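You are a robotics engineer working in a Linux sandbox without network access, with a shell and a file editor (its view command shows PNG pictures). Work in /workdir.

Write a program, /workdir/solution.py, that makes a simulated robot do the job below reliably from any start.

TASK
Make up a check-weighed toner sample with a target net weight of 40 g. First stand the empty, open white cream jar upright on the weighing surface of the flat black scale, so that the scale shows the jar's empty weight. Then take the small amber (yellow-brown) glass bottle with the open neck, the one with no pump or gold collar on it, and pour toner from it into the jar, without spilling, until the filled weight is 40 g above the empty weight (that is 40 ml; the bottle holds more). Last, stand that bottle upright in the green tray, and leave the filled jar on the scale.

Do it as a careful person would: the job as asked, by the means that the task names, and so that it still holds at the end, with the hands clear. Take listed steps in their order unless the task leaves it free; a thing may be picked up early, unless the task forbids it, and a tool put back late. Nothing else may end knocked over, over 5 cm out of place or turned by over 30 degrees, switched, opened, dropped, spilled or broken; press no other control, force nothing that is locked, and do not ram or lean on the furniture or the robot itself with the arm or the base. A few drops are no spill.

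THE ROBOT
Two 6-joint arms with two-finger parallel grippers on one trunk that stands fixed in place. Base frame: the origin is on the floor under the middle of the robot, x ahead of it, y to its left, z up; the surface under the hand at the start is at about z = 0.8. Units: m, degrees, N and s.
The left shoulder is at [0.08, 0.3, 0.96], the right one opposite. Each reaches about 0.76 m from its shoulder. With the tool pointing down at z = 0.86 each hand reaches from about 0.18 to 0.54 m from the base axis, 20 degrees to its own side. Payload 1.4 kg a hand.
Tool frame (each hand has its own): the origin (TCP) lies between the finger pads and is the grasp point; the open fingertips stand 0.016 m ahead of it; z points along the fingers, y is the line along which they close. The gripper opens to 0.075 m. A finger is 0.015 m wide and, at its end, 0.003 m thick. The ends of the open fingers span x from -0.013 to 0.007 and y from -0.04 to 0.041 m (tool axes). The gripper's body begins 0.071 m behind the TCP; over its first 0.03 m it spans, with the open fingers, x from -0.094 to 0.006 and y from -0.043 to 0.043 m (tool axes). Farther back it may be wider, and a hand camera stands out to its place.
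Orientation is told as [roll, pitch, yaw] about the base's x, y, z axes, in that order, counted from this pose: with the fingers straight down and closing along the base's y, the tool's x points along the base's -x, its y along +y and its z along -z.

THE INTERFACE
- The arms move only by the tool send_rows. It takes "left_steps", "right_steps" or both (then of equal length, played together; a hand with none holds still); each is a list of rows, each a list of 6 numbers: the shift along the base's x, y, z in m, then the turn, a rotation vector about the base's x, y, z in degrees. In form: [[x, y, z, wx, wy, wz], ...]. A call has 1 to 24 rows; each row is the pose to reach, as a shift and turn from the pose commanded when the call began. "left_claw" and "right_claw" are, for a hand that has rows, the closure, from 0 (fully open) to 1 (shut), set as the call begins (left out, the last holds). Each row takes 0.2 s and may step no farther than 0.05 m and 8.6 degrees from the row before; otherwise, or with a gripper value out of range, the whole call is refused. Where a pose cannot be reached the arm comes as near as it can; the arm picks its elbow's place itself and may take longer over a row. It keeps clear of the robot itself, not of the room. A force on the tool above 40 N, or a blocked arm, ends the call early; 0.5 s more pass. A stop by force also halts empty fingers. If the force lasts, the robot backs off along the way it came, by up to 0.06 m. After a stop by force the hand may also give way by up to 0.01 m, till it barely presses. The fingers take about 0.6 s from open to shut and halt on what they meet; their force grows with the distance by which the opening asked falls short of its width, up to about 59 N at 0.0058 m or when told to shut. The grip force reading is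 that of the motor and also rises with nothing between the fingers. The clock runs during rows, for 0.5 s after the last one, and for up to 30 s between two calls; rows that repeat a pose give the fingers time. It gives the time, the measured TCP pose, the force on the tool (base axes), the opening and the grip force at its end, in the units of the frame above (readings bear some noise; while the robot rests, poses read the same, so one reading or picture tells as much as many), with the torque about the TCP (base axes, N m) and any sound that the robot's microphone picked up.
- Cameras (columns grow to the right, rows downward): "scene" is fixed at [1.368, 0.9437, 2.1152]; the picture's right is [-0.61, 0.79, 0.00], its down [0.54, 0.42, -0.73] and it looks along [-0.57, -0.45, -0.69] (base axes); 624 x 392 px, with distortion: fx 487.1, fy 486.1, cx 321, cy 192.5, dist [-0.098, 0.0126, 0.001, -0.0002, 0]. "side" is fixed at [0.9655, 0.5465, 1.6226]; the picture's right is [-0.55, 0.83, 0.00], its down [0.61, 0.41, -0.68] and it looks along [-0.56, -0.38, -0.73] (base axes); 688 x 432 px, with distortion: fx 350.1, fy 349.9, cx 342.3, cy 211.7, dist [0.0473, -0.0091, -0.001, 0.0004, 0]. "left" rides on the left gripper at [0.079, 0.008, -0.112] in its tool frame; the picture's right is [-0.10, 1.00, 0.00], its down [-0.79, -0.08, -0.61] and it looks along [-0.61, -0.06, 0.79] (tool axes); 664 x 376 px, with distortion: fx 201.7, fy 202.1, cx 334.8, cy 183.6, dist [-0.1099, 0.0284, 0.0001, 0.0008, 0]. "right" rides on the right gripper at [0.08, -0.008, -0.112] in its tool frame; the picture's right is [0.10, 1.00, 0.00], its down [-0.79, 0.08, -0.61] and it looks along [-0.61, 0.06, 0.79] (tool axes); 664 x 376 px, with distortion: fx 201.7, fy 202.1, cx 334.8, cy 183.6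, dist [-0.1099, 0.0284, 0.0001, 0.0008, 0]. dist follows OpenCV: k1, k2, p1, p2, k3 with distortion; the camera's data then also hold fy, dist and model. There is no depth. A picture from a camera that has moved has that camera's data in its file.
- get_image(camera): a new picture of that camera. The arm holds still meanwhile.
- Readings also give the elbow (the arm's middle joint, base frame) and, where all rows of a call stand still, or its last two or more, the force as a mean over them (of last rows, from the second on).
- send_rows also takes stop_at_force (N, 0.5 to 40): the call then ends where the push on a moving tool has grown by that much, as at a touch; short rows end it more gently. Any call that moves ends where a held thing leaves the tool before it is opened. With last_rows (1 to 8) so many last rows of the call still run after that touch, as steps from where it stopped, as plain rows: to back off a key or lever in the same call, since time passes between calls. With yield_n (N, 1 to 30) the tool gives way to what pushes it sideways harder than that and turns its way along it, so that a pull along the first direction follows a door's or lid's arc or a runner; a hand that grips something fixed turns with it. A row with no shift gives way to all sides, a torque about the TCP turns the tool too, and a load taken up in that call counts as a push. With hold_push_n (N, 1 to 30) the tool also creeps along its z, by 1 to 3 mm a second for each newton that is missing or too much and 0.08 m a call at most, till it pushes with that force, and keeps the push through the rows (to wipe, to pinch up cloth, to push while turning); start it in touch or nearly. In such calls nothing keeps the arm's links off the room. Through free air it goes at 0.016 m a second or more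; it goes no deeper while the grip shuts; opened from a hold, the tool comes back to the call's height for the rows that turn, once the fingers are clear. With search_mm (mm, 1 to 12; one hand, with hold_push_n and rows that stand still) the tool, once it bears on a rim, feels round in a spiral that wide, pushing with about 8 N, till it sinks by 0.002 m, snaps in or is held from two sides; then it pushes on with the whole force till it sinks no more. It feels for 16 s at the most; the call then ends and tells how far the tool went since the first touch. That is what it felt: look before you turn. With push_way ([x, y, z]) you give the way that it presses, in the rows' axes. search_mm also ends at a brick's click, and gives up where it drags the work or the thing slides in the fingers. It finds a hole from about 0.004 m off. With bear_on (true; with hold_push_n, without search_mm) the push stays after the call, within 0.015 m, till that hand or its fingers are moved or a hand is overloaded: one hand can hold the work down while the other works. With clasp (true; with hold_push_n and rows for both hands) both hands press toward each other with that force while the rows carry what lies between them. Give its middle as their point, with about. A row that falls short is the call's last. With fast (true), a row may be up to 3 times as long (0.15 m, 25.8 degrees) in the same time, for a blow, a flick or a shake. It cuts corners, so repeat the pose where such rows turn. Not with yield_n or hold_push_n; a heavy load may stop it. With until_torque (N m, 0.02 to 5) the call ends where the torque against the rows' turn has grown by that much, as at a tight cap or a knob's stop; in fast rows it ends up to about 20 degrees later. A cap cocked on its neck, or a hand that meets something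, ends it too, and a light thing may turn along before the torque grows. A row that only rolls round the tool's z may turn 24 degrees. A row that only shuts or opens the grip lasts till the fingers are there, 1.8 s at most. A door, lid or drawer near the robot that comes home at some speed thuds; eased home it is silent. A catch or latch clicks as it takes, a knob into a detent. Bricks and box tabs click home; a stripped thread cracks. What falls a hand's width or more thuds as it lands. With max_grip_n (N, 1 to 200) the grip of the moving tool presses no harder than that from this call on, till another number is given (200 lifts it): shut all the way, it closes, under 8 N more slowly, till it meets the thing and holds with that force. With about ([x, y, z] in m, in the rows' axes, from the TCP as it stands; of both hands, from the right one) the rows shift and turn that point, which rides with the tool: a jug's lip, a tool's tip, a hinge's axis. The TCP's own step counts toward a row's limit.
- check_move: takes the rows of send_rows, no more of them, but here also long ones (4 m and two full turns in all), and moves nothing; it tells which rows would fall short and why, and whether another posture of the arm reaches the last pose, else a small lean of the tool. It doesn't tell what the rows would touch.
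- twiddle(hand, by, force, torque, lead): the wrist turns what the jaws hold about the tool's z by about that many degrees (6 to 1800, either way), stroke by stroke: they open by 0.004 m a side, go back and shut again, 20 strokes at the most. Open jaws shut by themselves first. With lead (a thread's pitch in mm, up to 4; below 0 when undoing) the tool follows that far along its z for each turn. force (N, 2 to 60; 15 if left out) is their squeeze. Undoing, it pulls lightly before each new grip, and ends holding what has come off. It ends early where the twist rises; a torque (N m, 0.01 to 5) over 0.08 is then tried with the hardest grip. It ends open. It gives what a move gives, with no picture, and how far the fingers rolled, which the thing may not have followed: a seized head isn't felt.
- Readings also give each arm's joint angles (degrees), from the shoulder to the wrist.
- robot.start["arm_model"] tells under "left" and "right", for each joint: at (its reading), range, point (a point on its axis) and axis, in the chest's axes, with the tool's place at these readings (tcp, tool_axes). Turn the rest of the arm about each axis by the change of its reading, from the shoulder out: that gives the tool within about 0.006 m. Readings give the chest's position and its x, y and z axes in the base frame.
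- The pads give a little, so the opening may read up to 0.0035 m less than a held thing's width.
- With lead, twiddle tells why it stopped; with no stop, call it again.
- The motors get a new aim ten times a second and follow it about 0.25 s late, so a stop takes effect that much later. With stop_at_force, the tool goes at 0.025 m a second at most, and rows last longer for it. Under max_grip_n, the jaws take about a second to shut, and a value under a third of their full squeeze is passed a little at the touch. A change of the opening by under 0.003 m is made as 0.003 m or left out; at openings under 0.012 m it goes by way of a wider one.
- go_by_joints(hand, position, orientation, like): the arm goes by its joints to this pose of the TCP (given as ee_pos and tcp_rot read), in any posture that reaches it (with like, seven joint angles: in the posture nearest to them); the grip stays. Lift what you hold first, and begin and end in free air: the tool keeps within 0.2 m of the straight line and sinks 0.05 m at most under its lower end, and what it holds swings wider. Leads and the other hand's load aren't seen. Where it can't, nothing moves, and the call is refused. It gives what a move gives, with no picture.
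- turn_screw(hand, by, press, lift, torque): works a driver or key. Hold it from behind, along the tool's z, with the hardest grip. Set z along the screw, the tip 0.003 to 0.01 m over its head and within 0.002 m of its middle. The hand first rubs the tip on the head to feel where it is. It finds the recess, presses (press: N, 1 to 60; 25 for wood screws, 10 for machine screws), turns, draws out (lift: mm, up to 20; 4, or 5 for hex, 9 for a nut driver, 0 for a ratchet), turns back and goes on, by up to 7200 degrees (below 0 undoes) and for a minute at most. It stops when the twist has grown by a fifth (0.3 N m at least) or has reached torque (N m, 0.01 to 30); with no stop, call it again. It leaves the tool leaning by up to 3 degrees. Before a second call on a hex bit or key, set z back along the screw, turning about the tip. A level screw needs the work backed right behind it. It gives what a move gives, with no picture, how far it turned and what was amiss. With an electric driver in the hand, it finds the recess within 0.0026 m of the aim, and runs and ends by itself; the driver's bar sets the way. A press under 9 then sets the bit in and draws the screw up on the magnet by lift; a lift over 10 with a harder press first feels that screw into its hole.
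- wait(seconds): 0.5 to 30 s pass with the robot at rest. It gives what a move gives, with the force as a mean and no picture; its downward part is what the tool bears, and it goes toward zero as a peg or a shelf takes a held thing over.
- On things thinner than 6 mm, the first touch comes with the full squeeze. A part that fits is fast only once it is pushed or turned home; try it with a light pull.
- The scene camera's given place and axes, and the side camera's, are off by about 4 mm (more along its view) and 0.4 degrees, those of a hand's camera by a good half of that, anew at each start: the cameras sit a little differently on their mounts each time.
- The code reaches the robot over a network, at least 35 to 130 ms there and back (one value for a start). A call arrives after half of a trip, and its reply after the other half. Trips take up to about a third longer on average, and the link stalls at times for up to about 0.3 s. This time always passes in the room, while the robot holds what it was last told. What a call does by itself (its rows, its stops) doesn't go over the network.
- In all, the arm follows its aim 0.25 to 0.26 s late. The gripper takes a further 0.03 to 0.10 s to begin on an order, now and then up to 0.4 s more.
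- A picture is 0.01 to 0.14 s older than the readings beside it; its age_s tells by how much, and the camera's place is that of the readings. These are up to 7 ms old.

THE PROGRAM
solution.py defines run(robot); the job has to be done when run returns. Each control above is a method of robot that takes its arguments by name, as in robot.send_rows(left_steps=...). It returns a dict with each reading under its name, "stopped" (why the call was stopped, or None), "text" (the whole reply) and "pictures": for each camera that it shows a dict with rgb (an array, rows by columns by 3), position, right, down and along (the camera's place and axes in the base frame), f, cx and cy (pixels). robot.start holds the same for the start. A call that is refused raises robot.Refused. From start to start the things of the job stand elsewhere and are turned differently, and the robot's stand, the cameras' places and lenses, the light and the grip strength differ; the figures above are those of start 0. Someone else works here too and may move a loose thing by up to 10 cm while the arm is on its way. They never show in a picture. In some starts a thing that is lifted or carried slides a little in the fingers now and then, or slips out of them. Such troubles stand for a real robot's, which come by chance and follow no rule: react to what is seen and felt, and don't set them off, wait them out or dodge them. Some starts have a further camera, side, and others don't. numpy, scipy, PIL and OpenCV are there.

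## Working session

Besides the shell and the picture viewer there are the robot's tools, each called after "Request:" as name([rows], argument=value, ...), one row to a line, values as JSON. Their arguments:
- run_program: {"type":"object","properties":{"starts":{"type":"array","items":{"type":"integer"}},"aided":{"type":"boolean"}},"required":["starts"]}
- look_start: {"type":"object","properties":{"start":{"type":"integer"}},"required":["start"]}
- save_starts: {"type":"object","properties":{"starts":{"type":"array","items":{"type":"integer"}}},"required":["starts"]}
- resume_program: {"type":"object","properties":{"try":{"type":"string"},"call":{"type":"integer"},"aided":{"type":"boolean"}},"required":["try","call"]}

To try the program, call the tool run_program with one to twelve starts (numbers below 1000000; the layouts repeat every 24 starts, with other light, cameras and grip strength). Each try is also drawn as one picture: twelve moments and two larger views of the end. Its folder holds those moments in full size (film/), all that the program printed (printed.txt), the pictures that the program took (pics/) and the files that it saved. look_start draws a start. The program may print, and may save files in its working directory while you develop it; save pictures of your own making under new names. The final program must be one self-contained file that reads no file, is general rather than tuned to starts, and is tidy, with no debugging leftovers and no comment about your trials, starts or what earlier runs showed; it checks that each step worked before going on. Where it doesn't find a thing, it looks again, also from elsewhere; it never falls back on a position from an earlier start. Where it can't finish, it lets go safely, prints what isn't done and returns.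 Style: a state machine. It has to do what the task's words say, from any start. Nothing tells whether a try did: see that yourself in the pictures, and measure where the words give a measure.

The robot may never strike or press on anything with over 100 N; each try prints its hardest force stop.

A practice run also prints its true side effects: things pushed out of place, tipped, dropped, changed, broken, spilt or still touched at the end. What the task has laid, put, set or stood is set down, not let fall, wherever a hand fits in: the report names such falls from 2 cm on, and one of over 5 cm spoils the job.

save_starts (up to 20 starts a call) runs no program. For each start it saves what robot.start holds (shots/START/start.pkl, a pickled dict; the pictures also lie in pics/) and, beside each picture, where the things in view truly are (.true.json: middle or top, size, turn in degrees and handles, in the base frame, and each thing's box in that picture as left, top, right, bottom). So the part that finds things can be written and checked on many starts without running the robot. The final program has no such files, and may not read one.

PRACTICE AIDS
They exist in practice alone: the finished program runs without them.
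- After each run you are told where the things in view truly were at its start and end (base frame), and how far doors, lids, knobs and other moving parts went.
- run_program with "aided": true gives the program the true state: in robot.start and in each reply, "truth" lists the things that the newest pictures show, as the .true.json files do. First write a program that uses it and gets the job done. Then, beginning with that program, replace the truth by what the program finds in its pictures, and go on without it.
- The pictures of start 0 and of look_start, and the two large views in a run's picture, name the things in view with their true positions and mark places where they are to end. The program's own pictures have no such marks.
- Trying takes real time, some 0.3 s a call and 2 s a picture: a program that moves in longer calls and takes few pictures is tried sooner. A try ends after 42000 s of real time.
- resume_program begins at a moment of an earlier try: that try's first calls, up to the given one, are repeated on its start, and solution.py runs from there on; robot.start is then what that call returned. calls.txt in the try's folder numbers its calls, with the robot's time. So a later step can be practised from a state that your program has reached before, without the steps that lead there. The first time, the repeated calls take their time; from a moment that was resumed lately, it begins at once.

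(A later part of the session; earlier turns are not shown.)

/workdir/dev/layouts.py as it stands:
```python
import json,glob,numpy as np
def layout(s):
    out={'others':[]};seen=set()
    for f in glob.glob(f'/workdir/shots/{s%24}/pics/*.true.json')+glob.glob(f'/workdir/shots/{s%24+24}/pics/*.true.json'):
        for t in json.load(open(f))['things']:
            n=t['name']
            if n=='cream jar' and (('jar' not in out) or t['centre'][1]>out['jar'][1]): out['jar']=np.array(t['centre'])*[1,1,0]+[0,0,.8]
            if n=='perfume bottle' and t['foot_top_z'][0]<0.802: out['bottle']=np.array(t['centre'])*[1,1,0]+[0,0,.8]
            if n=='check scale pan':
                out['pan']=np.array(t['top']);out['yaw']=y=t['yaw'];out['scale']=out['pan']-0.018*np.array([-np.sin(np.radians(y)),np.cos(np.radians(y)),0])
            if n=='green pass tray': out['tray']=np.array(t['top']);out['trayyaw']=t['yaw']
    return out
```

```bash
cd /workdir && ls . dev src && wc -l src/* && cat dev/fake.py dev/fkall dev/build.sh dev/final.sh
```

```text
.:
dev
pics
runs
shots
solution.py
src
start0
view

dev:
aid.py
base.py
build.sh
cal1.py
cal10.py
cal11.py
cal12.py
cal13.py
cal14.py
cal15.py
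cal16.py
cal2.py
cal3.py
cal4.py
cal5.py
cal6.py
cal7.py
cal8.py
cal9.py
cheat.py
d1.py
d2.py
d3.py
d4.py
disp.py
dry.py
e1.py
e2.py
e3.py
e4.py
e5.py
e6.py
e7.py
ehelp.py
err11.py
ev.py
f1.py
f10.py
f11.py
f12.py
f13.py
f14.py
f15.py
f2.py
f3.py
f4.py
f5.py
f6.py
f7.py
f8.py
f9.py
faces.pkl
fake.py
fd.py
feas.py
feas2.py
feas3.py
fin.py
final.sh
fing.py
fkall
g1.py
g10.py
g2.py
g3.py
g4.py
g5.py
g6.py
g7.py
g8.py
g9.py
geo1.py
geo2.py
geo3.py
h1.py
h10.py
h11.py
h12.py
h13.py
h2.py
h3.py
h4.py
h5.py
h6.py
h7.py
h8.py
h9.py
kin0.py
lay.py
layouts.py
lg
lib.py
log.py
mkexp.py
mont.py
pp.py
pv.py
sheet.py
show.py
sub.py
survey.py
t1.py
v1.py
v2.py
v3.py
vis0.py
x1.py

src:
10_geometry.py
20_camera.py
30_things.py
35_display.py
40_arm.py
50_planning.py
60_finding.py
70_bench.py
80_job.py
  155 src/10_geometry.py
  189 src/20_camera.py
  225 src/30_things.py
   68 src/35_display.py
  261 src/40_arm.py
  233 src/50_planning.py
  162 src/60_finding.py
  290 src/70_bench.py
  328 src/80_job.py
 1911 total
# crude offline robot: perfect arms, still pictures; catches coding errors
import sys,os,pickle,json,glob,numpy as np
os.makedirs('/tmp/fk'+sys.argv[1],exist_ok=True);sys.path.insert(0,'/workdir/dev');os.chdir('/tmp/fk'+sys.argv[1])
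exec(open('/workdir/solution.py').read())
from layouts import layout
n=int(sys.argv[1]);L=layout(n)
TRUTH.update({Scale:Scale(at_height(L['scale'],.8),turn(2,L['yaw'])),Jar:Jar(L['jar']),Bottle:Bottle(L['bottle']),Tray:Tray(at_height(L['tray'],.8),turn(2,L['trayyaw']))})
keep=lambda *a,**k:None
class Fake:
    class Refused(Exception):pass
    def __init__(s):
        s.start=pickle.load(open(f'/workdir/shots/{n}/start.pkl','rb'));s.r=dict(s.start);s.aim={};s.held={};s.tilt=0
        for h in HANDS:s.aim[h]=np.array(s.r[h+'_ee_pos']),Rotation.from_euler('xyz',s.r[h+'_tcp_rot'],degrees=True).as_matrix()@FINGERS_DOWN
    def get_image(s,camera):return s.start
    def check_move(s,**k):return {}
    def wait(s,seconds):s.r['t']+=seconds;return dict(s.r)
    def send_rows(s,**k):
        for h in HANDS:
            if h+'_steps' in k:
                rows=np.array(k[h+'_steps']);assert len(rows)<=24;Rs=from_rotvec(np.r_[np.zeros((1,3)),rows[:,3:]])
                assert length(np.diff(np.r_[np.zeros((1,3)),rows[:,:3]],axis=0)).max()<.05 and length(to_rotvec(Rs[1:]@Rs[:-1].swapaxes(1,2))).max()<8.6
                p,R=s.aim[h]=s.aim[h][0]+rows[-1,:3],Rs[-1]@s.aim[h][1];c=k.get(h+'_claw')
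                if c==1:
                    kind=min((Jar,Bottle),key=lambda k:length(TRUTH[k].foot-p));s.held[h]=TRUTH[kind].seen_from(p,R);s.r[h+'_finger_gap']=2*kind.RADIUS-.002
                if c==0:s.held.pop(h,None);s.r[h+'_finger_gap']=.075
                if h in s.held:
                    t=s.held[h].carried_by(p,R);floor=.818 if TRUTH[Scale].distance(at_height(t.foot,.81))<0 else .802
                    p=p+UP*max(0,floor-t.foot[2]);TRUTH[type(t)]=s.held[h].carried_by(p,R);s.tilt=max(s.tilt,t.tilt)
                s.r[h+'_ee_pos']=p;s.r[h+'_tcp_rot']=Rotation.from_matrix(R@FINGERS_DOWN).as_euler('xyz',degrees=True);s.r['t']=round(s.r['t']+.6+.2*len(rows),1)
        return dict(s.r)
robot=Fake()
def sight(s,p,sc):
    s.sightings.append((s.joints,sc,Thing(*s.camera_pose(s.joints,np.zeros(18))).seen_from(*TRUTH[Scale].pose),np.diag(VIEW_SPREAD**-2)));s.refine_error()
Arm.sight=sight
recognise=lambda p,g,_:TRUTH[type(g)]
refit_grip=lambda p,g,pose:g
Bench.confirm=lambda s,k:None
Bench.map_clutter=lambda s:setattr(s,'clutter',clutter_map(s.overview().values(),s.things.values()))
refit=lambda p,t,*a:type(t)(TRUTH[type(t)].foot,t.axes)
read_display=lambda p,s:40+int(max(0,robot.tilt-73)*1.8)
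import time;t=time.time();run(robot);print(n,'sim',robot.r['t'],'cpu',round(time.time()-t))
#!/bin/bash
cd /workdir/dev; ./build.sh; seq 0 23 | xargs -P2 -I{} sh -c 'python fake.py {} > /tmp/fk{}.out 2>&1'; for i in $(seq 0 23); do echo $(grep -v -E 'weighs|Done' /tmp/fk$i.out | tail -3) $(sed -n '/STATE pick_bottle/,/STATE check/p' /tmp/fk$i/log.txt | grep -E 'plan (take|put|pour|view)|lacks|carry' | sed -E 's/ *plan //; s/\[[-0-9. ]*\]$//; s/take the //; s/(l)eft|(r)ight/\1\2/; s/carry.*\] /c/; s/(lacks 0....)[0-9]*/\1/; s/lacks H//'); done
#!/bin/bash
# build.sh [extra dev files...]
cd /workdir; cat src/*.py dev/log.py dev/aid.py $(for f in "$@"; do echo dev/$f.py; done) > solution.py; python -m py_compile solution.py && rm -rf __pycache__
#!/bin/bash
cd /workdir; cat src/*.py | grep -v '#DEV$' > solution.py; python -m py_compile solution.py && rm -rf __pycache__
```

```bash
cd /workdir && cat src/80_job.py
```

```text
# ----------------------------------------------------------------------------
# The job, as a state machine
# ----------------------------------------------------------------------------

NET_WEIGHT, TOLERANCE = 40.0, 1.3
GRAMS_PER_DEGREE = 2.0
BRINK_TILT, LEVEL_TILT = 71.0, 91.0
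SIGHTINGS = 6
TRIES = 7


class Job:
    """Each state does one step, checks it, and returns the next state. A step that has not
    worked raises Trouble, which leads to `recover` or, in the end, to `give_up`."""

    def __init__(self, robot):
        self.bench = Bench(robot)
        self.arms, self.things = self.bench.arms, self.bench.things
        self.set_down = set()
        self.empty_weight = None
        self.net_weight = 0.0
        self.poured = False

    def run(self):
        state, visits = self.clear_view, collections.Counter()
        while state:
            log('STATE', state.__name__, self.bench.reading['t'])  #DEV
            visits[state] += 1
            if visits[state] > (3 * TRIES if state == self.recover else TRIES):
                state = self.give_up
            try:
                state = state()
            except (Trouble, self.bench.robot.Refused) as trouble:
                print(f"{state.__name__}: {trouble}")
                log('TROUBLE', trouble)  #DEV
                state = self.recover

    def stands_on(self, kind, base):
        """Whether a vessel has been set down on a base, not just fallen there, and is still on it."""
        known = kind in self.things and base in self.things
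        return kind in self.set_down and known and self.things[base].carries(self.things[kind])

    def next_step(self):
        if any(arm.holds_badly for arm in self.arms):
            return self.put_aside
        if Scale not in self.things:
            return self.find_scale
        if any(len(arm.sightings) < SIGHTINGS for arm in self.arms):
            return self.calibrate
        if self.bench.missing:
            return self.find_things
        if self.bench.holder(Jar):
            return self.place_jar
        if not self.stands_on(Jar, Scale):
            return self.put_aside if self.bench.holder(Bottle) else self.pick_jar
        if self.empty_weight is None:
            return self.weigh_empty
        if self.bench.holder(Bottle):
            return self.place_bottle if self.poured else self.pour
        if not (self.poured and self.stands_on(Bottle, Tray)):
            return self.pick_bottle
        return self.check_result

    # Getting to know the bench

    def clear_view(self):
        for arm in self.arms:
            arm.let_go()
            self.bench.park(arm)
        return self.find_scale

    def find_scale(self):
        self.bench.find(Scale)
        return self.next_step()

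    def calibrate(self):
        """Each arm learns its own errors from unlike views of the scale."""
        scale = self.things[Scale]
        for arm in self.arms:
            def sameness(joints):
                return sum(np.exp(-(length(joints - seen[0]) / 60.0) ** 2) for seen in arm.sightings)

            self.bench.park(self.bench.other(arm))
            arm.forget()
            for _ in self.bench.views([arm], scale.foot, 0.25, 75.0, 2 * SIGHTINGS, sameness):
                arm.sight(self.bench.look(arm), scale)
                if len(arm.sightings) >= SIGHTINGS:
                    break
            if len(arm.sightings) < SIGHTINGS or arm.misfit > 40.0:
                arm.forget()
                self.bench.lose(Scale)
        self.things[Scale] = scale.slid(*np.mean([arm.error[15:] for arm in self.arms], 0))
        for arm in self.arms:
            arm.anchor(self.things[Scale])
        self.bench.park(*self.arms)
        self.bench.align_fixed_cameras()
        return self.next_step()

    def find_things(self):
        for kind in self.bench.missing:
            self.bench.find(kind)
        self.bench.map_clutter()
        return self.next_step()

    # The jar

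    def pick_jar(self):
        def cost(choice):
            arm, lean = choice
            room = self.bench.room(arm, Jar, [])
            put = plan_put(arm, room, ideal_grip(Jar, lean), *self.things[Scale].spots())
            return plan_pick(arm, room, self.things[Jar], lean).cost + min(put.cost, 8.0) + abs(lean - 30) / 80

        arm, lean = min(itertools.product(self.arms, (15.0, 30.0, 40.0, 50.0, 56.0)), key=cost)
        return self.pick(arm, Jar, lean)

    def place_jar(self):
        return self.place(Jar, Scale)

    def pick(self, arm, kind, lean):
        self.set_down.discard(kind)
        self.bench.pick(arm, kind, lean)
        return self.next_step()

    def place(self, kind, base):
        arm = self.bench.holder(kind)
        self.bench.park(self.bench.other(arm))
        plan = plan_put(arm, self.bench.room(arm), arm.grip, *self.things[base].spots())
        if plan.cost == np.inf:
            return self.pass_on
        plan.needed_for('put')  #DEV
        self.bench.move(arm, plan.joints[0])
        self.bench.confirm(base)
        self.bench.put(arm, plan)
        self.set_down.add(kind)
        self.bench.track(kind, arm)
        return self.next_step()

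    def weigh_jar(self):
        """Reads the display from close by, with both hands off the jar."""
        for reader in self.bench.views(self.arms, self.things[Scale].display.foot, 0.17, 70.0, 6):
            weight = self.bench.weigh([reader], 5)
            if weight is not None:
                return weight if weight > 5.0 else self.bench.lose(Jar)
        self.bench.lose(Scale)

    def weigh_empty(self):
        self.empty_weight = self.weigh_jar()
        print(f"The empty jar weighs {self.empty_weight:.0f} g.")
        return self.next_step()

    # The bottle

    def pick_bottle(self):
        bottle, jar, display = self.things[Bottle], self.things[Jar], self.things[Scale].display

        def cost(choice):
            arm, lean = choice
            room, grip = self.bench.room(arm, Bottle, []), ideal_grip(Bottle, lean)
            pour = 0.0 if self.poured else plan_pour(arm, room, grip, jar, display, bottle.foot).cost
            put = plan_put(arm, room, grip, *self.things[Tray].spots()).cost
            return plan_pick(arm, room, bottle, lean).cost + min(pour, 12.0) + min(put, 4.0)

        arm, lean = min(itertools.product(self.arms, (56.0, 50.0, 44.0, 60.0)), key=cost)
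        return self.pick(arm, Bottle, lean)

    def pour(self):
        arm, jar, scale = self.bench.holder(Bottle), self.things[Jar], self.things[Scale]
        helper = self.bench.other(arm)
        self.bench.park(helper)
        plan = plan_pour(arm, self.bench.room(arm), arm.grip, jar, scale.display, arm.held.foot)
        if plan.cost == np.inf:
            return self.pass_on
        plan.needed_for(f'pour {np.array(plan.way)}')  #DEV
        self.hold_beside_jar(arm, plan)
        self.bench.move(arm, plan.joints[0])
        self.bench.confirm(Scale)
        arm.sight(self.bench.look(arm), scale)
        with arm.trying(plan):
            self.watch(helper, plan)
            pouring = Pouring(arm, self.things[Jar], plan.way)
            try:
                self.dose(pouring, [helper, arm])
            finally:
                if arm.grip:
                    pouring.end()
        self.note_weight(self.bench.weigh([helper, arm], 3))
        self.poured = self.net_weight > NET_WEIGHT - TOLERANCE
        if self.poured:
            self.bench.park(helper)
            self.hold_beside_jar(arm, plan)
        return self.next_step()

    def watch(self, helper, pour):
        """Brings the free hand to where it reads the display, and makes sure that the jar has not moved."""
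        jar, display, pourer = self.things[Jar], self.things[Scale].display.foot, self.bench.room(helper).spheres

        def drawbacks(joints):
            position, R = helper.chain.pose(joints)
            camera = position + R @ helper.mount[0]
            coarseness = length(camera - display) / np.maximum(unit(camera - display)[:, 2], 0.1)
            unseen = [hidden(point, camera, pourer) | ~helper.would_show(point, position, R, None)
                      for point in jar.at(jar.SPHERES[::3, :3])]
            return 1.5 * np.mean(unseen, 0) + 4.0 * np.maximum(coarseness - 0.42, 0.0)

        for _ in self.bench.views([helper], display, 0.18, 70.0, 4, drawbacks, pour.joints):
            log('  lacks H', round(length(helper.camera[0] - display), 2), round(unit(helper.camera[0] - display)[2], 2), *[round(p.shows(jar.outline(p.position).points).mean(), 2) for p in map(self.bench.look, (helper,))])  #DEV
            if self.bench.read([helper]) is not None:
                break
        if length(self.bench.track(Jar, helper, pour.arm) - jar.foot) < 0.008:
            self.things[Jar] = jar

    def hold_beside_jar(self, arm, pour):
        """The open bottle goes to the jar and from it upright, and is tilted only there."""
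        plan = plan_beside(arm, self.bench.room(arm), self.things[Jar], pour.joints[0])
        if plan.cost < np.inf:
            plan.needed_for('beside')  #DEV
            self.bench.move(arm, plan.joints[0])
            self.bench.check_hold(arm)

    def note_weight(self, weight):
        if weight is None:
            raise Trouble("the display could not be read")
        if weight < self.empty_weight - 5.0:
            self.bench.lose(Jar)
        self.net_weight = weight - self.empty_weight

    def dose(self, pouring, readers):
        """Tilts further in steps that give no more than is still missing. Toner creeps back
        along a neck that is not yet level, so from the brink of pouring it gets there in one go."""
        self.note_weight(self.bench.weigh(readers, 2))
        while self.net_weight < NET_WEIGHT - 0.6:
            if pouring.tilt >= (POUR_TILTS[-1] + 6.0 if self.net_weight > 2.0 else LEVEL_TILT):
                raise Trouble("no more toner comes")
            self.bench.check_hold(pouring.arm)
            step = (NET_WEIGHT - self.net_weight) / GRAMS_PER_DEGREE
            stop = BRINK_TILT if pouring.tilt < BRINK_TILT else LEVEL_TILT
            tilt = max(min(pouring.tilt + step, stop), pouring.tilt + np.clip(0.8 * step, 0.6, 3.0))
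            likely = self.empty_weight + self.net_weight + (tilt - pouring.tilt) * GRAMS_PER_DEGREE
            pouring.tilt_to(tilt)
            weight = self.bench.weigh(readers, 2 if tilt <= BRINK_TILT else 3)
            while (weight is None or weight > likely + 8.0) and pouring.lift_off_rim():
                log('  TOUCH', weight)  #DEV
                weight = self.bench.weigh(readers, 3)
            self.note_weight(weight)
            log('  POUR', round(pouring.tilt, 1), round(float(pouring.arm.held.tilt), 1), round(self.net_weight, 1), self.bench.reading['t'], ((pouring.arm.held.at([.008, 0, .088]) - pouring.jar.foot - .056 * UP) @ turn(2, pouring.way[0]) * 1e3).round())  #DEV

    def place_bottle(self):
        return self.place(Bottle, Tray)

    # Detours

    def pass_on(self):
        """Stands what is held near the bench's middle, to be taken anew by either hand."""
        self.bench.put_aside(self.bench.holder(Vessel), BENCH_MIDDLE)
        return self.next_step()

    def put_aside(self):
        """Stands what is held on the nearest free spot."""
        arm = self.bench.holder(Vessel)
        self.bench.put_aside(arm, arm.held.foot)
        return self.next_step()

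    def recover(self):
        for arm in self.bench.free_arms:
            arm.let_go()
        for arm in self.arms:
            self.bench.rise_clear(arm)
        self.bench.park(*self.bench.free_arms)
        return self.next_step()

    # The end

    def check_result(self):
        self.net_weight = self.weigh_jar() - self.empty_weight
        self.poured = self.net_weight > NET_WEIGHT - 2 * TOLERANCE
        if not self.poured:
            return self.next_step()
        self.bench.park(*self.arms)
        verdict = "Done" if self.net_weight < NET_WEIGHT + 2 * TOLERANCE else "Not on target"
        print(f"{verdict}: the jar on the scale holds {self.net_weight:.0f} g, and the bottle stands in the tray.")

    def give_up(self):
        for arm in self.arms * 3:
            with contextlib.suppress(Trouble, self.bench.robot.Refused):
                if arm.grip:
                    self.bench.put_aside(arm, self.bench.last_seen[type(arm.grip)])
                arm.let_go()
                self.bench.park(arm)
        steps = {"standing the jar on the scale": self.stands_on(Jar, Scale),
                 f"pouring {NET_WEIGHT:.0f} g (the jar holds {self.net_weight:.0f} g)": self.poured,
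                 "standing the bottle in the tray": self.stands_on(Bottle, Tray)}
        print("Not done: " + ("; ".join(step for step, done in steps.items() if not done) or "the final check"))


class Pouring:
    """The bottle tilting about its lip, over the jar."""

    def __init__(self, arm, jar, way):
        self.arm, self.jar, self.way = arm, jar, way
        self.tilt, self.rise = POUR_TILTS[0], 0.0

    def postures(self, tilts, rise):
        joints, slack = self.arm.chain.solve(*pouring_pose(self.arm.grip, self.jar, self.way, tilts, rise))
        if slack[0] < 0.2:
            raise Trouble("the bottle cannot be tilted that far")
        return joints[slack >= 0.2]

    def tilt_to(self, tilt):
        lead = self.arm.lead + self.arm.miss * [0.9, 0.9, 0.9, 0.0, 0.0, 0.0]
        pace = 1.1 if tilt - self.tilt > 14.0 else 0.4
        self.arm.follow(self.postures(np.linspace(self.tilt, tilt, 3)[1:], self.rise), pace, lead)
        self.tilt = tilt

    def lift_off_rim(self):
        """Raises the bottle a little, as it seems to rest on the jar; False once it is too high for that."""
        if self.rise > 0.01:
            return False
        self.rise += 0.004
        self.arm.follow(self.postures(np.array([self.tilt]), self.rise), 0.5)
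        return True

    def end(self):
        self.arm.follow(self.postures(np.linspace(self.tilt, POUR_TILTS[0], 7), np.linspace(self.rise, 0.0, 7)), 0.8)


def run(robot):
    Job(robot).run()
```

```bash
cd /workdir && cat src/70_bench.py src/50_planning.py
```

```text
# ----------------------------------------------------------------------------
# The robot at its bench: what it knows of the things there, and its basic skills
# ----------------------------------------------------------------------------

KINDS = (Scale, Tray, Bottle, Jar)
BENCH_MIDDLE = np.array([0.45, 0.0, TABLE])
LIFT = 0.055


class Bench:
    def __init__(self, robot):
        self.robot, self.reading = robot, dict(robot.start)
        self.arms = [Arm(robot, self.reading, hand) for hand in HANDS]
        self.camera_errors = {name: np.zeros(6) for name in robot.start["pictures"] if name not in HANDS}
        self.things, self.last_seen = {}, dict.fromkeys(KINDS, BENCH_MIDDLE)
        self.album = collections.deque(maxlen=16)
        self.clutter = np.zeros(MAP.shape[:2], np.float32)

    def other(self, arm):
        return self.arms[1 - self.arms.index(arm)]

    def holder(self, kind):
        return next((arm for arm in self.arms if isinstance(arm.grip, kind)), None)

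    @property
    def free_arms(self):
        return [arm for arm in self.arms if not arm.grip]

    @property
    def missing(self):
        return [kind for kind in KINDS if kind not in self.things and not self.holder(kind)]

    @property
    def ground(self):
        """The map's cells at the height where a vessel would stand."""
        bases = [self.things[kind] for kind in (Scale, Tray) if kind in self.things]
        return at_height(MAP, TABLE + sum(base.FLOOR * base.covers(MAP) for base in bases))

    def room(self, arm, without=None, other_postures=None):
        """The room round an arm, with the other arm where it is or in the given postures.
        A missing thing may be anywhere, and an arm that does not know its errors stays higher."""
        other = self.other(arm)
        postures = np.reshape(other.joints if other_postures is None else other_postures, (-1, 6))
        things = [thing for kind, thing in self.things.items() if kind is not without]
        clutter = 0 * self.clutter if self.missing else self.clutter
        top = CLUTTER_TOP + (0.04 if len(arm.sightings) < 2 else 0.0)
        return Room(things, other.spheres(postures, other.grip).reshape(-1, 4), clutter, top)

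    def wait(self, seconds):
        self.reading.update(self.robot.wait(seconds=seconds))
        for arm in self.arms:
            arm.check_grip()

    # Moving

    def move(self, arm, goal):
        for waypoints in itertools.islice(routes(arm, self.room(arm), goal), 6):
            if arm.can_follow(waypoints):
                return arm.follow(waypoints, 0.6 if arm.grip else 1.0, USUAL_LEAD)
        arm.tried.append(goal)
        raise Blocked(f"the {arm.hand} arm found no clear route")

    def rise(self, arm, height):
        plan = plan_rise(arm, self.room(arm), height).needed_for("rise")
        arm.follow(plan.joints, 0.25 if arm.grip else 0.4, np.where(USUAL_LEAD > 0, 2 * USUAL_LEAD, arm.lead))

    def rise_clear(self, arm):
        """Lifts what the hand holds off the bench, or an empty hand over anything
        that may stand near it, as far as there is room above."""
        clear, room = TABLE + LIFT if arm.grip else CLUTTER_TOP + 0.02, self.room(arm)
        for _ in range(3):
            spheres = arm.spheres(arm.joints, arm.grip)[7:]
            height = np.clip(clear - (spheres[:, 2] - spheres[:, 3]).min(), 0.0, 0.06)
            plan = plan_rise(arm, room, height)
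            if height > 0.015 and plan.cost < np.inf:
                before, after = room.clearance(arm.spheres(np.array([arm.joints, plan.joints[-1]]), arm.grip))[0]
                if after > min(before - 0.005, 0.02) and arm.can_follow(plan.joints):
                    self.rise(arm, height)

    def park(self, *arms):
        for arm in arms:
            side = -arm.chain.sign
            goal = arm.nominal.solve(np.array([0.3, 0.52 * side, 1.02]), leaning(42.0 * side, 15.0))[0]
            if length(goal - arm.goal) > 1.0:
                if min(self.room(arm).clearance(arm.spheres(arm.joints, arm.grip))) < 0.02:
                    self.rise_clear(arm)
                self.move(arm, goal)

    # Looking

    def look(self, arm):
        picture = arm.snap().placed(*arm.camera)
        picture.blockers = np.r_[arm.spheres(arm.joints, arm.grip)[7:-3], self.room(arm).spheres]
        return picture

    def overview(self):
        """Pictures of the fixed cameras, by name."""
        pictures = {}
        for name, error in self.camera_errors.items():
            picture = Picture(self.robot.get_image(camera=name)["pictures"][name]).nudged(error)
            picture.blockers = np.vstack([arm.spheres(arm.joints, arm.grip) for arm in self.arms])
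            pictures[name] = picture
        return pictures

    def align_fixed_cameras(self):
        for name, picture in self.overview().items():
            outline = self.things[Scale].outline(picture.position)
            fit = fit_outline(lambda twist: (picture.nudged(twist), outline), [0.005] * 3 + [0.5] * 3)
            log('  align', name, round(fit.support, 2), round(fit.visible, 2), (fit.values * ([1e3] * 3 + [1] * 3)).round(1))  #DEV
            if fit.support > 0.5 and fit.visible > 0.5:
                self.camera_errors[name] += fit.values

    def views(self, arms, target, distance, elevation, count, judge=None, other_postures=None):
        """Brings one of the arms to one view of a place after another, for as long as asked."""
        used = []
        for _ in range(count + 3):
            apart = [] if len(arms) > 1 else other_postures
            plans = [plan_view(arm, self.room(arm, None, apart), target, distance, elevation, used, judge)
                     for arm in arms]
            plan = min(plans, key=lambda plan: plan.cost)
            if plan.cost == np.inf:
                return
            plan.needed_for('view')  #DEV
            try:
                if len(arms) > 1:
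                    self.park(self.other(plan.arm))
                self.move(plan.arm, plan.joints[0])
            except Blocked:
                continue
            yield plan.arm
            used.append(unit(target - plan.arm.camera[0]))
            if len(used) == count:
                return

    def find(self, kind):
        """Looks closely at one likely place after another, until the thing is seen there."""
        self.park(*self.free_arms)
        search = Search(kind, self.ground, self.last_seen[kind])
        for picture in self.overview().values():
            self.album.append(picture)
            search.add(picture)
        for _ in range(6):
            guess = search.best()
            log('  guess', kind.NAME, guess.foot, round(float(search.score.max()), 2))  #DEV
            thing = self.examine(guess, search)
            if thing:
                self.things[kind] = thing
                return
            search.doubt(guess)
        raise Trouble(f"the {kind.NAME} was not found")

    def examine(self, guess, search):
        """The thing near the guess, if two close views agree on it. An arm that
        does not know its errors yet can only tell roughly, and one view has to do."""
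        distance, elevation = (0.22, 45.0) if isinstance(guess, Vessel) else (0.3, 60.0)
        places = []
        for arm in self.views(self.free_arms, guess.at(guess.HEIGHT / 2 * UP), distance, elevation, 4):
            picture = self.look(arm)
            rough = recognise(picture, guess, search.ground)
            if rough and not arm.sightings:
                return rough
            if arm.sightings:
                self.album.append(picture)
            thing = rough and refit(picture, rough)
            if thing:
                for place in places:
                    if length(place - thing.foot) < 0.013:
                        return type(thing)(at_height((place + thing.foot) / 2, rough.foot[2]), thing.axes)
                places.append(thing.foot)
            search.add(picture)
            if not thing and length(search.best().foot - guess.foot) > 0.05:
                break
        return None

    def map_clutter(self):
        self.clutter = clutter_map(self.album, self.things.values())

    def confirm(self, kind):
        """Makes sure that the cameras do not show a thing somewhere else than it was."""
        search = Search(kind, MAP, self.things[kind].foot)
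        for picture in [*self.overview().values(), *map(self.look, self.arms)]:
            search.add(picture)
        log('  confirm', kind.NAME, ((search.best().foot - self.things[kind].foot) * 1e3).round(), round(float(search.score.max()), 2), round(float(search.score_near(self.things[kind])), 2))  #DEV
        if search.score.max() > max(search.score_near(self.things[kind]), 0.1) + 0.08:
            self.lose(kind)

    def track(self, kind, *arms):
        """Measures anew where a thing is, with the first of the arms' cameras that
        shows it. Gives the place of its foot as it appears to that arm."""
        for arm in arms:
            thing = refit(self.look(arm), self.things[kind])
            if thing:
                self.things[kind] = kind(at_height(thing.foot, self.things[kind].foot[2]), thing.axes)
                return thing.foot
        self.lose(kind)

    def check_hold(self, arm):
        """Makes sure that the held vessel has not slid between the fingers, or else notes how far it has."""
        slide = slide_of(self.look(arm), arm.held)
        log('  slide', slide * 1e3)  #DEV
        if length(slide) > 0.0065:
            arm.grip = type(arm.grip)(arm.grip.at(slide), arm.grip.axes)
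            raise Trouble(f"the {arm.grip.NAME} has slid in the {arm.hand} hand")

    def lose(self, kind):
        self.last_seen[kind] = self.things.pop(kind).foot
        raise Trouble(f"the {kind.NAME} is not seen where it was")

    def read(self, arms):
        grams = (read_display(self.look(arm), self.things[Scale]) for arm in arms)
        return next((value for value in grams if value is not None), None)

    def weigh(self, arms, count):
        """The mean of some readings in a row that agree and have stopped rising, or None."""
        grams = []
        for _ in range(count + 8):
            self.wait(0.5)
            grams.append(self.read(arms))
            last = [value for value in grams if value is not None][-count:]
            if len(last) == count and np.ptp(last) <= 1 + count // 3 and last[-1] <= max(last[:-1]):
                return float(np.mean(last))
            if grams[-3:] == [None] * 3:
                break
        return None

    # Taking up and setting down

    def approach(self, arm, kind, R):
        """Brings the open fingers round a vessel, steered by the hand's camera; gives where it is."""
        planned = self.things[kind]
        for back in (0.065, 0.04, 0.01, 0.0):
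            foot = self.track(kind, arm)
            if length(foot - planned.foot) > 0.025:
                self.lose(kind)
            arm.reach(foot + kind.GRIP_HEIGHT * UP - back * R[:, 2], R, 0.35)
            arm.settle()
        return self.track(kind, arm)

    def pick(self, arm, kind, lean):
        self.park(self.other(arm))
        plan = plan_pick(arm, self.room(arm, kind), self.things[kind], lean).needed_for(f"take the {kind.NAME}")
        self.move(arm, plan.joints[0])
        with arm.trying(plan):
            foot = self.approach(arm, kind, leaning(plan.heading, lean))
            grip = kind(foot, turn(2, plan.heading)).seen_from(*arm.pose)
            off_centre = grip.at(kind.GRIP_HEIGHT * UP)
            log('  off centre', off_centre)  #DEV
            if length(off_centre) < 0.012:
                arm.work_fingers(1.0, max_grip_n=kind.GRIP_FORCE)
                self.wait(0.5)
            if not -0.006 < arm.gap - 2 * kind.RADIUS < 0.003:
                self.lose(kind)
        arm.grip = grip.slid(0.0, -off_centre[1])
        self.last_seen[kind] = self.things.pop(kind).foot
        self.rise(arm, LIFT)
        self.check_hold(arm)

    def put(self, arm, plan):
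        """Lowers the held vessel from the plan's first posture until it stands, and lets go."""
        kind, upright = type(arm.grip), turn(2, plan.heading)
        arm.settle(0.005)
        self.check_hold(arm)
        arm.follow(plan.joints[1:-1], 0.3)
        arm.settle()
        for depth in np.arange(HOVER - 0.005, -0.03, -0.004):
            arm.reach(*arm.grip.tool_for(plan.spot + depth * UP, upright), 0.2)
            height = arm.held.foot[2] - plan.spot[2]
            if depth < min(height - 0.01, -0.006):
                break
        else:
            raise Trouble(f"the {kind.NAME} did not come to stand")
        arm.reach(*arm.grip.tool_for(plan.spot + (height - 0.004) * UP, upright), 0.2)
        self.things[kind] = kind(at_height(arm.held.foot, plan.spot[2]))
        arm.let_go()
        self.rise(arm, 0.065)

    def put_aside(self, arm, near):
        """Stands the held vessel on the bare bench, between places that are known to be on it."""
        corners = [self.last_seen[type(arm.grip)]] + [thing.foot for thing in self.things.values()]
        shares = np.random.default_rng(0).dirichlet([0.4] * len(corners), 300)
        spots = at_height(np.r_[corners[:1], shares @ corners], TABLE)
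        cost = 4.0 * length(spots - near)
        for thing in self.things.values():
            cost[thing.covers(spots, arm.grip.RADIUS + 0.005)] = np.inf
        best = np.argsort(cost)[:60]
        plan = plan_put(arm, self.room(arm), arm.grip, spots[best], cost[best]).needed_for("put its load aside")
        self.move(arm, plan.joints[0])
        self.put(arm, plan)


# ----------------------------------------------------------------------------
# Planning: many candidate postures are tried on a model of the room
# ----------------------------------------------------------------------------

CELL = 0.005
MAP_X, MAP_Y = np.arange(0.15, 1.0, CELL), np.arange(-0.75, 0.75, CELL)
MAP = np.stack([*np.meshgrid(MAP_X, MAP_Y, indexing="ij"), np.full((len(MAP_X), len(MAP_Y)), TABLE)], -1)
CLUTTER_TOP = TABLE + 0.105
HOVER = 0.012
# Where the bottle's lip is at each tilt, from the middle of the jar's mouth; the stream arches ahead of it.
POUR_TILTS = np.array([58.0, 71.0, 81.0, 91.0, 97.0, 104.0])
LIP_AHEAD = np.array([0.005, 0.005, 0.0, -0.005, -0.006, -0.006])
LIP_ABOVE = np.array([0.06, 0.039, 0.027, 0.018, 0.015, 0.018])


class Room:
    """What an arm has to keep clear of: known things, spheres (the other arm), and
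    clutter up to some height, given as each map cell's distance from the nearest unknown thing."""

    def __init__(self, things, spheres, clutter, top):
        self.things, self.spheres, self.clutter, self.top = things, spheres, clutter, top

    def clearance(self, spheres):
        """Least distance of an arm's spheres from known things, and from clutter."""
        centres, radii = spheres[..., :3], spheres[..., 3]
        free = np.min([centres[..., 2] - TABLE] + [thing.distance(centres) for thing in self.things], 0)
        gaps = [free - radii, (Stand(np.zeros(3)).distance(centres) - radii)[..., 5:] - 0.01,
                length(centres[..., :6, :] - centres[..., -1:, :]) - radii[..., :6] - 0.02]
        if len(self.spheres):
            bulky = radii.reshape(-1, radii.shape[-1])[0] > 0.005
            own, other = centres[..., bulky, :].reshape(-1, 3), self.spheres
            apart = (cdist(own, other[:, :3]) - other[:, 3]).min(1).reshape(radii[..., bulky].shape)
            gaps.append((apart - radii[..., bulky] - 0.01) / 2)
        cells = (centres[..., 1::-1] - [MAP_Y[0], MAP_X[0]]) / CELL
        clutter = prism_distance(sample(self.clutter, cells), centres[..., 2] - self.top) - radii
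        return np.concatenate(gaps, -1).min(-1), clutter.min(-1)


def shortfall(value, least, ample):
    """A cost that is 0 from `ample` up, grows to 1 at `least` and is infinite below it."""
    return np.where(value < least, np.inf, np.clip((ample - value) / (ample - least), 0, 1) ** 2)


class Plan:
    """The cheapest of some candidate paths, given as tool poses (steps x candidates)."""

    def __init__(self, arm, room, position, R, cost=0.0, grip=None, least=0.002, ample=0.02):
        joints, slack = arm.chain.solve(position, R)
        cost = cost + shortfall(slack.min(0), 1.0, 12.0)
        for tried in arm.tried:
            cost = cost + 2.0 * np.exp(-(length(joints[0] - tried) / 25.0) ** 2)
        self.arm, self.cost = arm, np.inf
        order = np.argsort(cost)
        for batch in np.array_split(order, math.ceil(len(order) / 40)):
            if cost[batch[0]] >= self.cost:
                break
            known, clutter = [c.min(0) for c in room.clearance(arm.spheres(joints[:, batch], grip))]
            total = cost[batch] + shortfall(known, least, ample) + np.maximum(ample - clutter, 0) / 0.02
            if total.min() < self.cost:
                self.cost, self.index = total.min(), batch[total.argmin()]
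                self.joints = joints[:, self.index]
                self.note = (round(slack[:, self.index].min()), round(known[total.argmin()] * 1e3), round(clutter[total.argmin()] * 1e3))  #DEV

    def needed_for(self, purpose):
        if self.cost == np.inf:
            raise Trouble(f"the {self.arm.hand} arm has no safe way to {purpose}")
        log('  plan', purpose, self.arm.hand, round(self.cost, 2), self.note, self.joints[0].round(0))  #DEV
        return self


def ideal_grip(kind, lean):
    """A vessel in the tool's frame, its x being the way that the fingers lean."""
    return kind(np.zeros(3)).seen_from(kind.GRIP_HEIGHT * UP, leaning(0.0, lean))


def plan_pick(arm, room, thing, lean):
    """A straight way in along the fingers; the plan also tells their heading."""
    swing = np.arange(-120.0, 121.0, 6.0)
    heading = heading_of(thing.foot - arm.chain.base) + swing
    R = leaning(heading, lean)
    back = np.array([0.1, 0.065, 0.03, 0.0, 0.02])[:, None, None]
    rise = np.array([0.015, 0.0, 0.0, 0.0, 0.04])[:, None, None]
    position = thing.foot + (thing.GRIP_HEIGHT + rise) * UP - back * R[..., 2]
    plan = Plan(arm, room, position, R, 0.5 * (swing / 90.0) ** 2, ample=0.015)
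    if plan.cost < np.inf:
        plan.heading = heading[plan.index]
    return plan


def plan_put(arm, room, grip, spots, cost):
    """A way down to one of the spots; at long reach it starts a little tipped."""
    spot, swing, tip = combinations(np.arange(len(spots)), np.arange(-90.0, 91.0, 10.0), [0.0, 8.0, 16.0])
    heading = heading_of(spots[spot] - arm.chain.base) + swing
    share = np.array([1.0, 0.7, 0.4, 0.0, 0.0])[:, None]
    height = np.array([0.055, 0.042, 0.03, HOVER, 0.0])[:, None, None]
    poses = grip.tool_for(spots[spot] + height * UP, turn(2, heading) @ turn(1, -tip * share))
    above_floor = type(grip)(grip.at(0.015 * UP), grip.axes)
    cost = cost[spot] + 0.5 * (swing / 90.0) ** 2 + tip / 100.0
    plan = Plan(arm, room, *poses, cost, above_floor, 0.005, 0.015)
    if plan.cost < np.inf:
        plan.spot, plan.heading = spots[spot[plan.index]], heading[plan.index]
    return plan


def plan_rise(arm, room, height):
    """A straight way up; where the reach is short it also draws the hand back or tips it."""
    position, R = arm.chain.pose(arm.goal)
    backward = unit(np.cross(UP, R[:, 1]))
    back, tip = combinations([0.0, 0.25, 0.5, 0.8, 1.2], [0.0, 8.0, 16.0])
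    share = np.array([0.4, 0.7, 1.0])[:, None]
    position = position + share[..., None] * height * (UP + back[:, None] * backward)
    return Plan(arm, room, position, R @ turn(1, -tip * share), back + tip / 25.0, arm.grip, -0.04, 0.01)


def pouring_pose(grip, jar, way, tilt, rise=0.0):
    """The tool's pose that tilts the bottle with its lip over the jar and its shoulder just
    clear of the rim. The way is the heading of the pour, its change with each degree of tilt,
    the bottle's roll about its own axis, and the room that the lower finger needs then."""
    heading, drift, roll, lift = way
    heading = heading + drift * (tilt - 85.0)
    tipped = turn(2, heading) @ turn(1, tilt)
    ahead = np.interp(tilt, POUR_TILTS, LIP_AHEAD) - 0.3 * lift
    above = np.interp(tilt, POUR_TILTS, LIP_ABOVE) + lift + rise
    lip = jar.foot + ahead[..., None] * toward(heading) + (jar.HEIGHT + above)[..., None] * UP
    return grip.tool_for(lip - tipped @ [Bottle.MOUTH, 0.0, Bottle.HEIGHT], tipped @ turn(2, roll))


def plan_pour(arm, room, grip, jar, display, origin):
    """A way to pour: if possible from the side that the bottle comes from,
    and so that the hand's own camera sees the display."""
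    ways = combinations(np.arange(0.0, 360.0, 4.0), [-0.5, 0.0, 0.5],
                        np.arange(-50.0, 51.0, 10.0), [0.0, 0.007, 0.014])
    cost = 0.5 * ways[1] ** 2 + 0.6 * (ways[2] / 40.0) ** 2 + ways[3] / 0.015
    cost += 0.5 + 0.5 * toward(ways[0]) @ toward(heading_of(origin - jar.foot))
    position, R = pouring_pose(grip, jar, ways, POUR_TILTS[:, None])
    for end in display.at([[-0.022, 0.0, 0.0], [0.022, 0.0, 0.0]]):
        cost += 0.15 * (~arm.would_show(end, position[4::2], R[4::2], grip)).sum(0)
    plan = Plan(arm, room, position, R, cost, grip, 0.002, 0.007)
    if plan.cost < np.inf:
        plan.way = [values[plan.index] for values in ways]
    return plan


def plan_beside(arm, room, jar, pouring):
    """A posture that holds the bottle upright beside the jar, close to a pouring posture."""
    side, swing = combinations(np.arange(0.0, 360.0, 15.0), np.arange(-90.0, 91.0, 10.0))
    foot = jar.foot + 0.085 * toward(side) + 0.035 * UP
    position, R = arm.grip.tool_for(foot, turn(2, heading_of(foot - arm.chain.base) + swing))
    cost = length(arm.chain.solve(position, R)[0] - pouring) / 100.0 + 0.5 * (swing / 90.0) ** 2
    cost += 8.0 * length(position - arm.chain.pose(pouring)[0])
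    return Plan(arm, room, position[None], R[None], cost, arm.grip, 0.012, 0.025)


def plan_view(arm, room, target, distance, elevation, used=(), judge=None):
    """A posture whose camera sees the target past the fingers, from about this distance and
    elevation, and not from the directions already used; judge(joints) may add a cost."""
    swing, lean, spin, aside, stretch = combinations(
        np.arange(-75.0, 76.0, 15.0), np.arange(-10.0, 51.0, 10.0), np.arange(-90.0, 91.0, 30.0),
        np.arange(-45.0, 46.0, 15.0), [1.0, 1.15, 1.3, 1.5, 1.75])
    R = leaning(heading_of(target - arm.chain.base) + swing, lean) @ turn(2, spin)
    ray = unit(np.stack([np.tan(np.radians(aside)), np.full(len(aside), -0.45), np.ones(len(aside))], 1))
    ray = apply(R @ arm.mount[1], ray)
    camera = target - distance * stretch[:, None] * ray
    cost = 1.5 * (stretch - 1) + 0.3 * np.abs(aside / 30.0) ** 1.5 + 0.1 * (swing ** 2 + spin ** 2) / 60.0 ** 2
    cost += ((np.degrees(np.arcsin(-ray[:, 2])) - elevation) / 40.0) ** 2
    for direction in used:
        cost += 1.5 * np.exp(-(length(ray - direction) / 0.4) ** 2)
    for corner in target + 0.028 * toward([45, 135, 225, 315]):
        cost[hidden(corner, camera, room.spheres)] += 1.0
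    position = camera - R @ arm.mount[0]
    if judge:
        cost += judge(arm.chain.solve(position, R)[0])
    return Plan(arm, room, position[None], R[None], cost, arm.grip, 0.02, 0.035)


def level_paths(arm, goal, random):
    """Paths (steps x candidates) on which the tool turns evenly and goes straight,
    or else round or over what is in its way; the lowest come first."""
    start, end, count = arm.chain.pose(arm.goal), arm.chain.pose(goal), 400
    twist, share = twist_between(start, end), np.linspace(0.0, 1.0, 30)[:, None]
    bulge = random.normal(0.0, [0.09, 0.09, 0.05], (count, 3)) * np.linspace(0.0, 1.0, count)[:, None] ** 0.7
    bulge[:, 2] = np.abs(bulge[:, 2])
    bulge = bulge[np.argsort(length(bulge * [1, 1, 6]))]
    profile = np.sin(np.pi * share ** np.exp(random.uniform(-0.7, 0.9, count)))
    position = (start[0] + share * twist[:3])[:, None] + profile[..., None] * bulge
    joints, slack = arm.chain.solve(position, (from_rotvec(share * twist[3:]) @ start[1])[:, None])
    smooth = np.abs(np.diff(joints, axis=0)).max((0, 2)) < 15.0
    return joints[:, smooth & (slack.min(0) > min(*slack[[0, -1], 0], 3.0) - 0.1)]


def joint_paths(arm, goal, random):
    """Paths (steps x candidates) that are straight in the joints, or raised and drawn in on the way."""
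    start, count = arm.goal, 400
    shares = np.stack([random.uniform(0.0, 0.4, count), random.uniform(0.6, 1.0, count)])
    size = np.linspace(0.0, 1.6, count) ** 0.8
    shoulder, elbow = random.uniform(-40, 5, (2, count)) * size, random.uniform(-30, 35, (2, count)) * size
    detour = random.normal(0.0, 10.0, (2, count, 6)) * size[:, None]
    detour[..., 1:4] = np.stack([shoulder, elbow, -(shoulder + elbow) * random.uniform(0, 1, (2, count))], -1)
    vias = np.clip(start + shares[..., None] * (goal - start) + detour,
                   np.minimum.reduce([JOINT_MIN + [4, 4, 25, 4, 4, 4], start, goal]),
                   np.maximum.reduce([JOINT_MAX - 4, start, goal]))
    corners = [start, *vias, goal]
    return np.concatenate([np.linspace(a, b, n) for a, b, n in zip(corners, corners[1:], (8, 14, 8))])


def routes(arm, room, goal):
    """Clear paths to the goal, best first. An open vessel is carried level and no higher than it has to be."""
    random = np.random.default_rng(len(arm.tried))
    makers = (level_paths, joint_paths) if arm.grip else (joint_paths,)
    paths = np.concatenate([make(arm, goal, random) for make in makers], 1)
    ends = arm.chain.pose(np.array([arm.goal, goal]))
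    end_room = room.clearance(arm.spheres(np.array([arm.goal, goal]), arm.grip))
    passable = []
    for batch in np.split(paths, [1, *range(10, paths.shape[1], 30)], 1):
        position, R = arm.chain.pose(batch)
        lack = np.zeros(batch.shape[1])
        for free, at_ends, weight in zip(room.clearance(arm.spheres(batch, arm.grip)), end_room, (1.0, 0.6)):
            wanted = (at_ends + 0.15 * length(position[..., None, :] - ends[0])).min(-1)
            lack = np.maximum(lack, weight * (np.minimum(wanted, 0.03) - free).max(0))
        if arm.grip:
            steepest = max(35.0, arm.grip.carried_by(*ends).tilt.max() + 1.0)
            lack[arm.grip.carried_by(position, R).tilt.max(0) > steepest] = np.inf
        for path, missing in zip(batch.swapaxes(0, 1), lack):
            if missing < 0.003:
                if arm.grip: log('  carry', *[np.round(v, 3) for h in [arm.grip.carried_by(*arm.chain.pose(path))] for v in (h.foot[0], h.foot[15], h.foot[-1], h.foot[:, 2].max(), round(h.tilt.max()))])  #DEV
                yield path
            elif missing < 0.016:
                passable.append((missing, path))
    for _, path in sorted(passable, key=lambda entry: entry[0]):
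        log('  route lacks', _)  #DEV
        yield path
```

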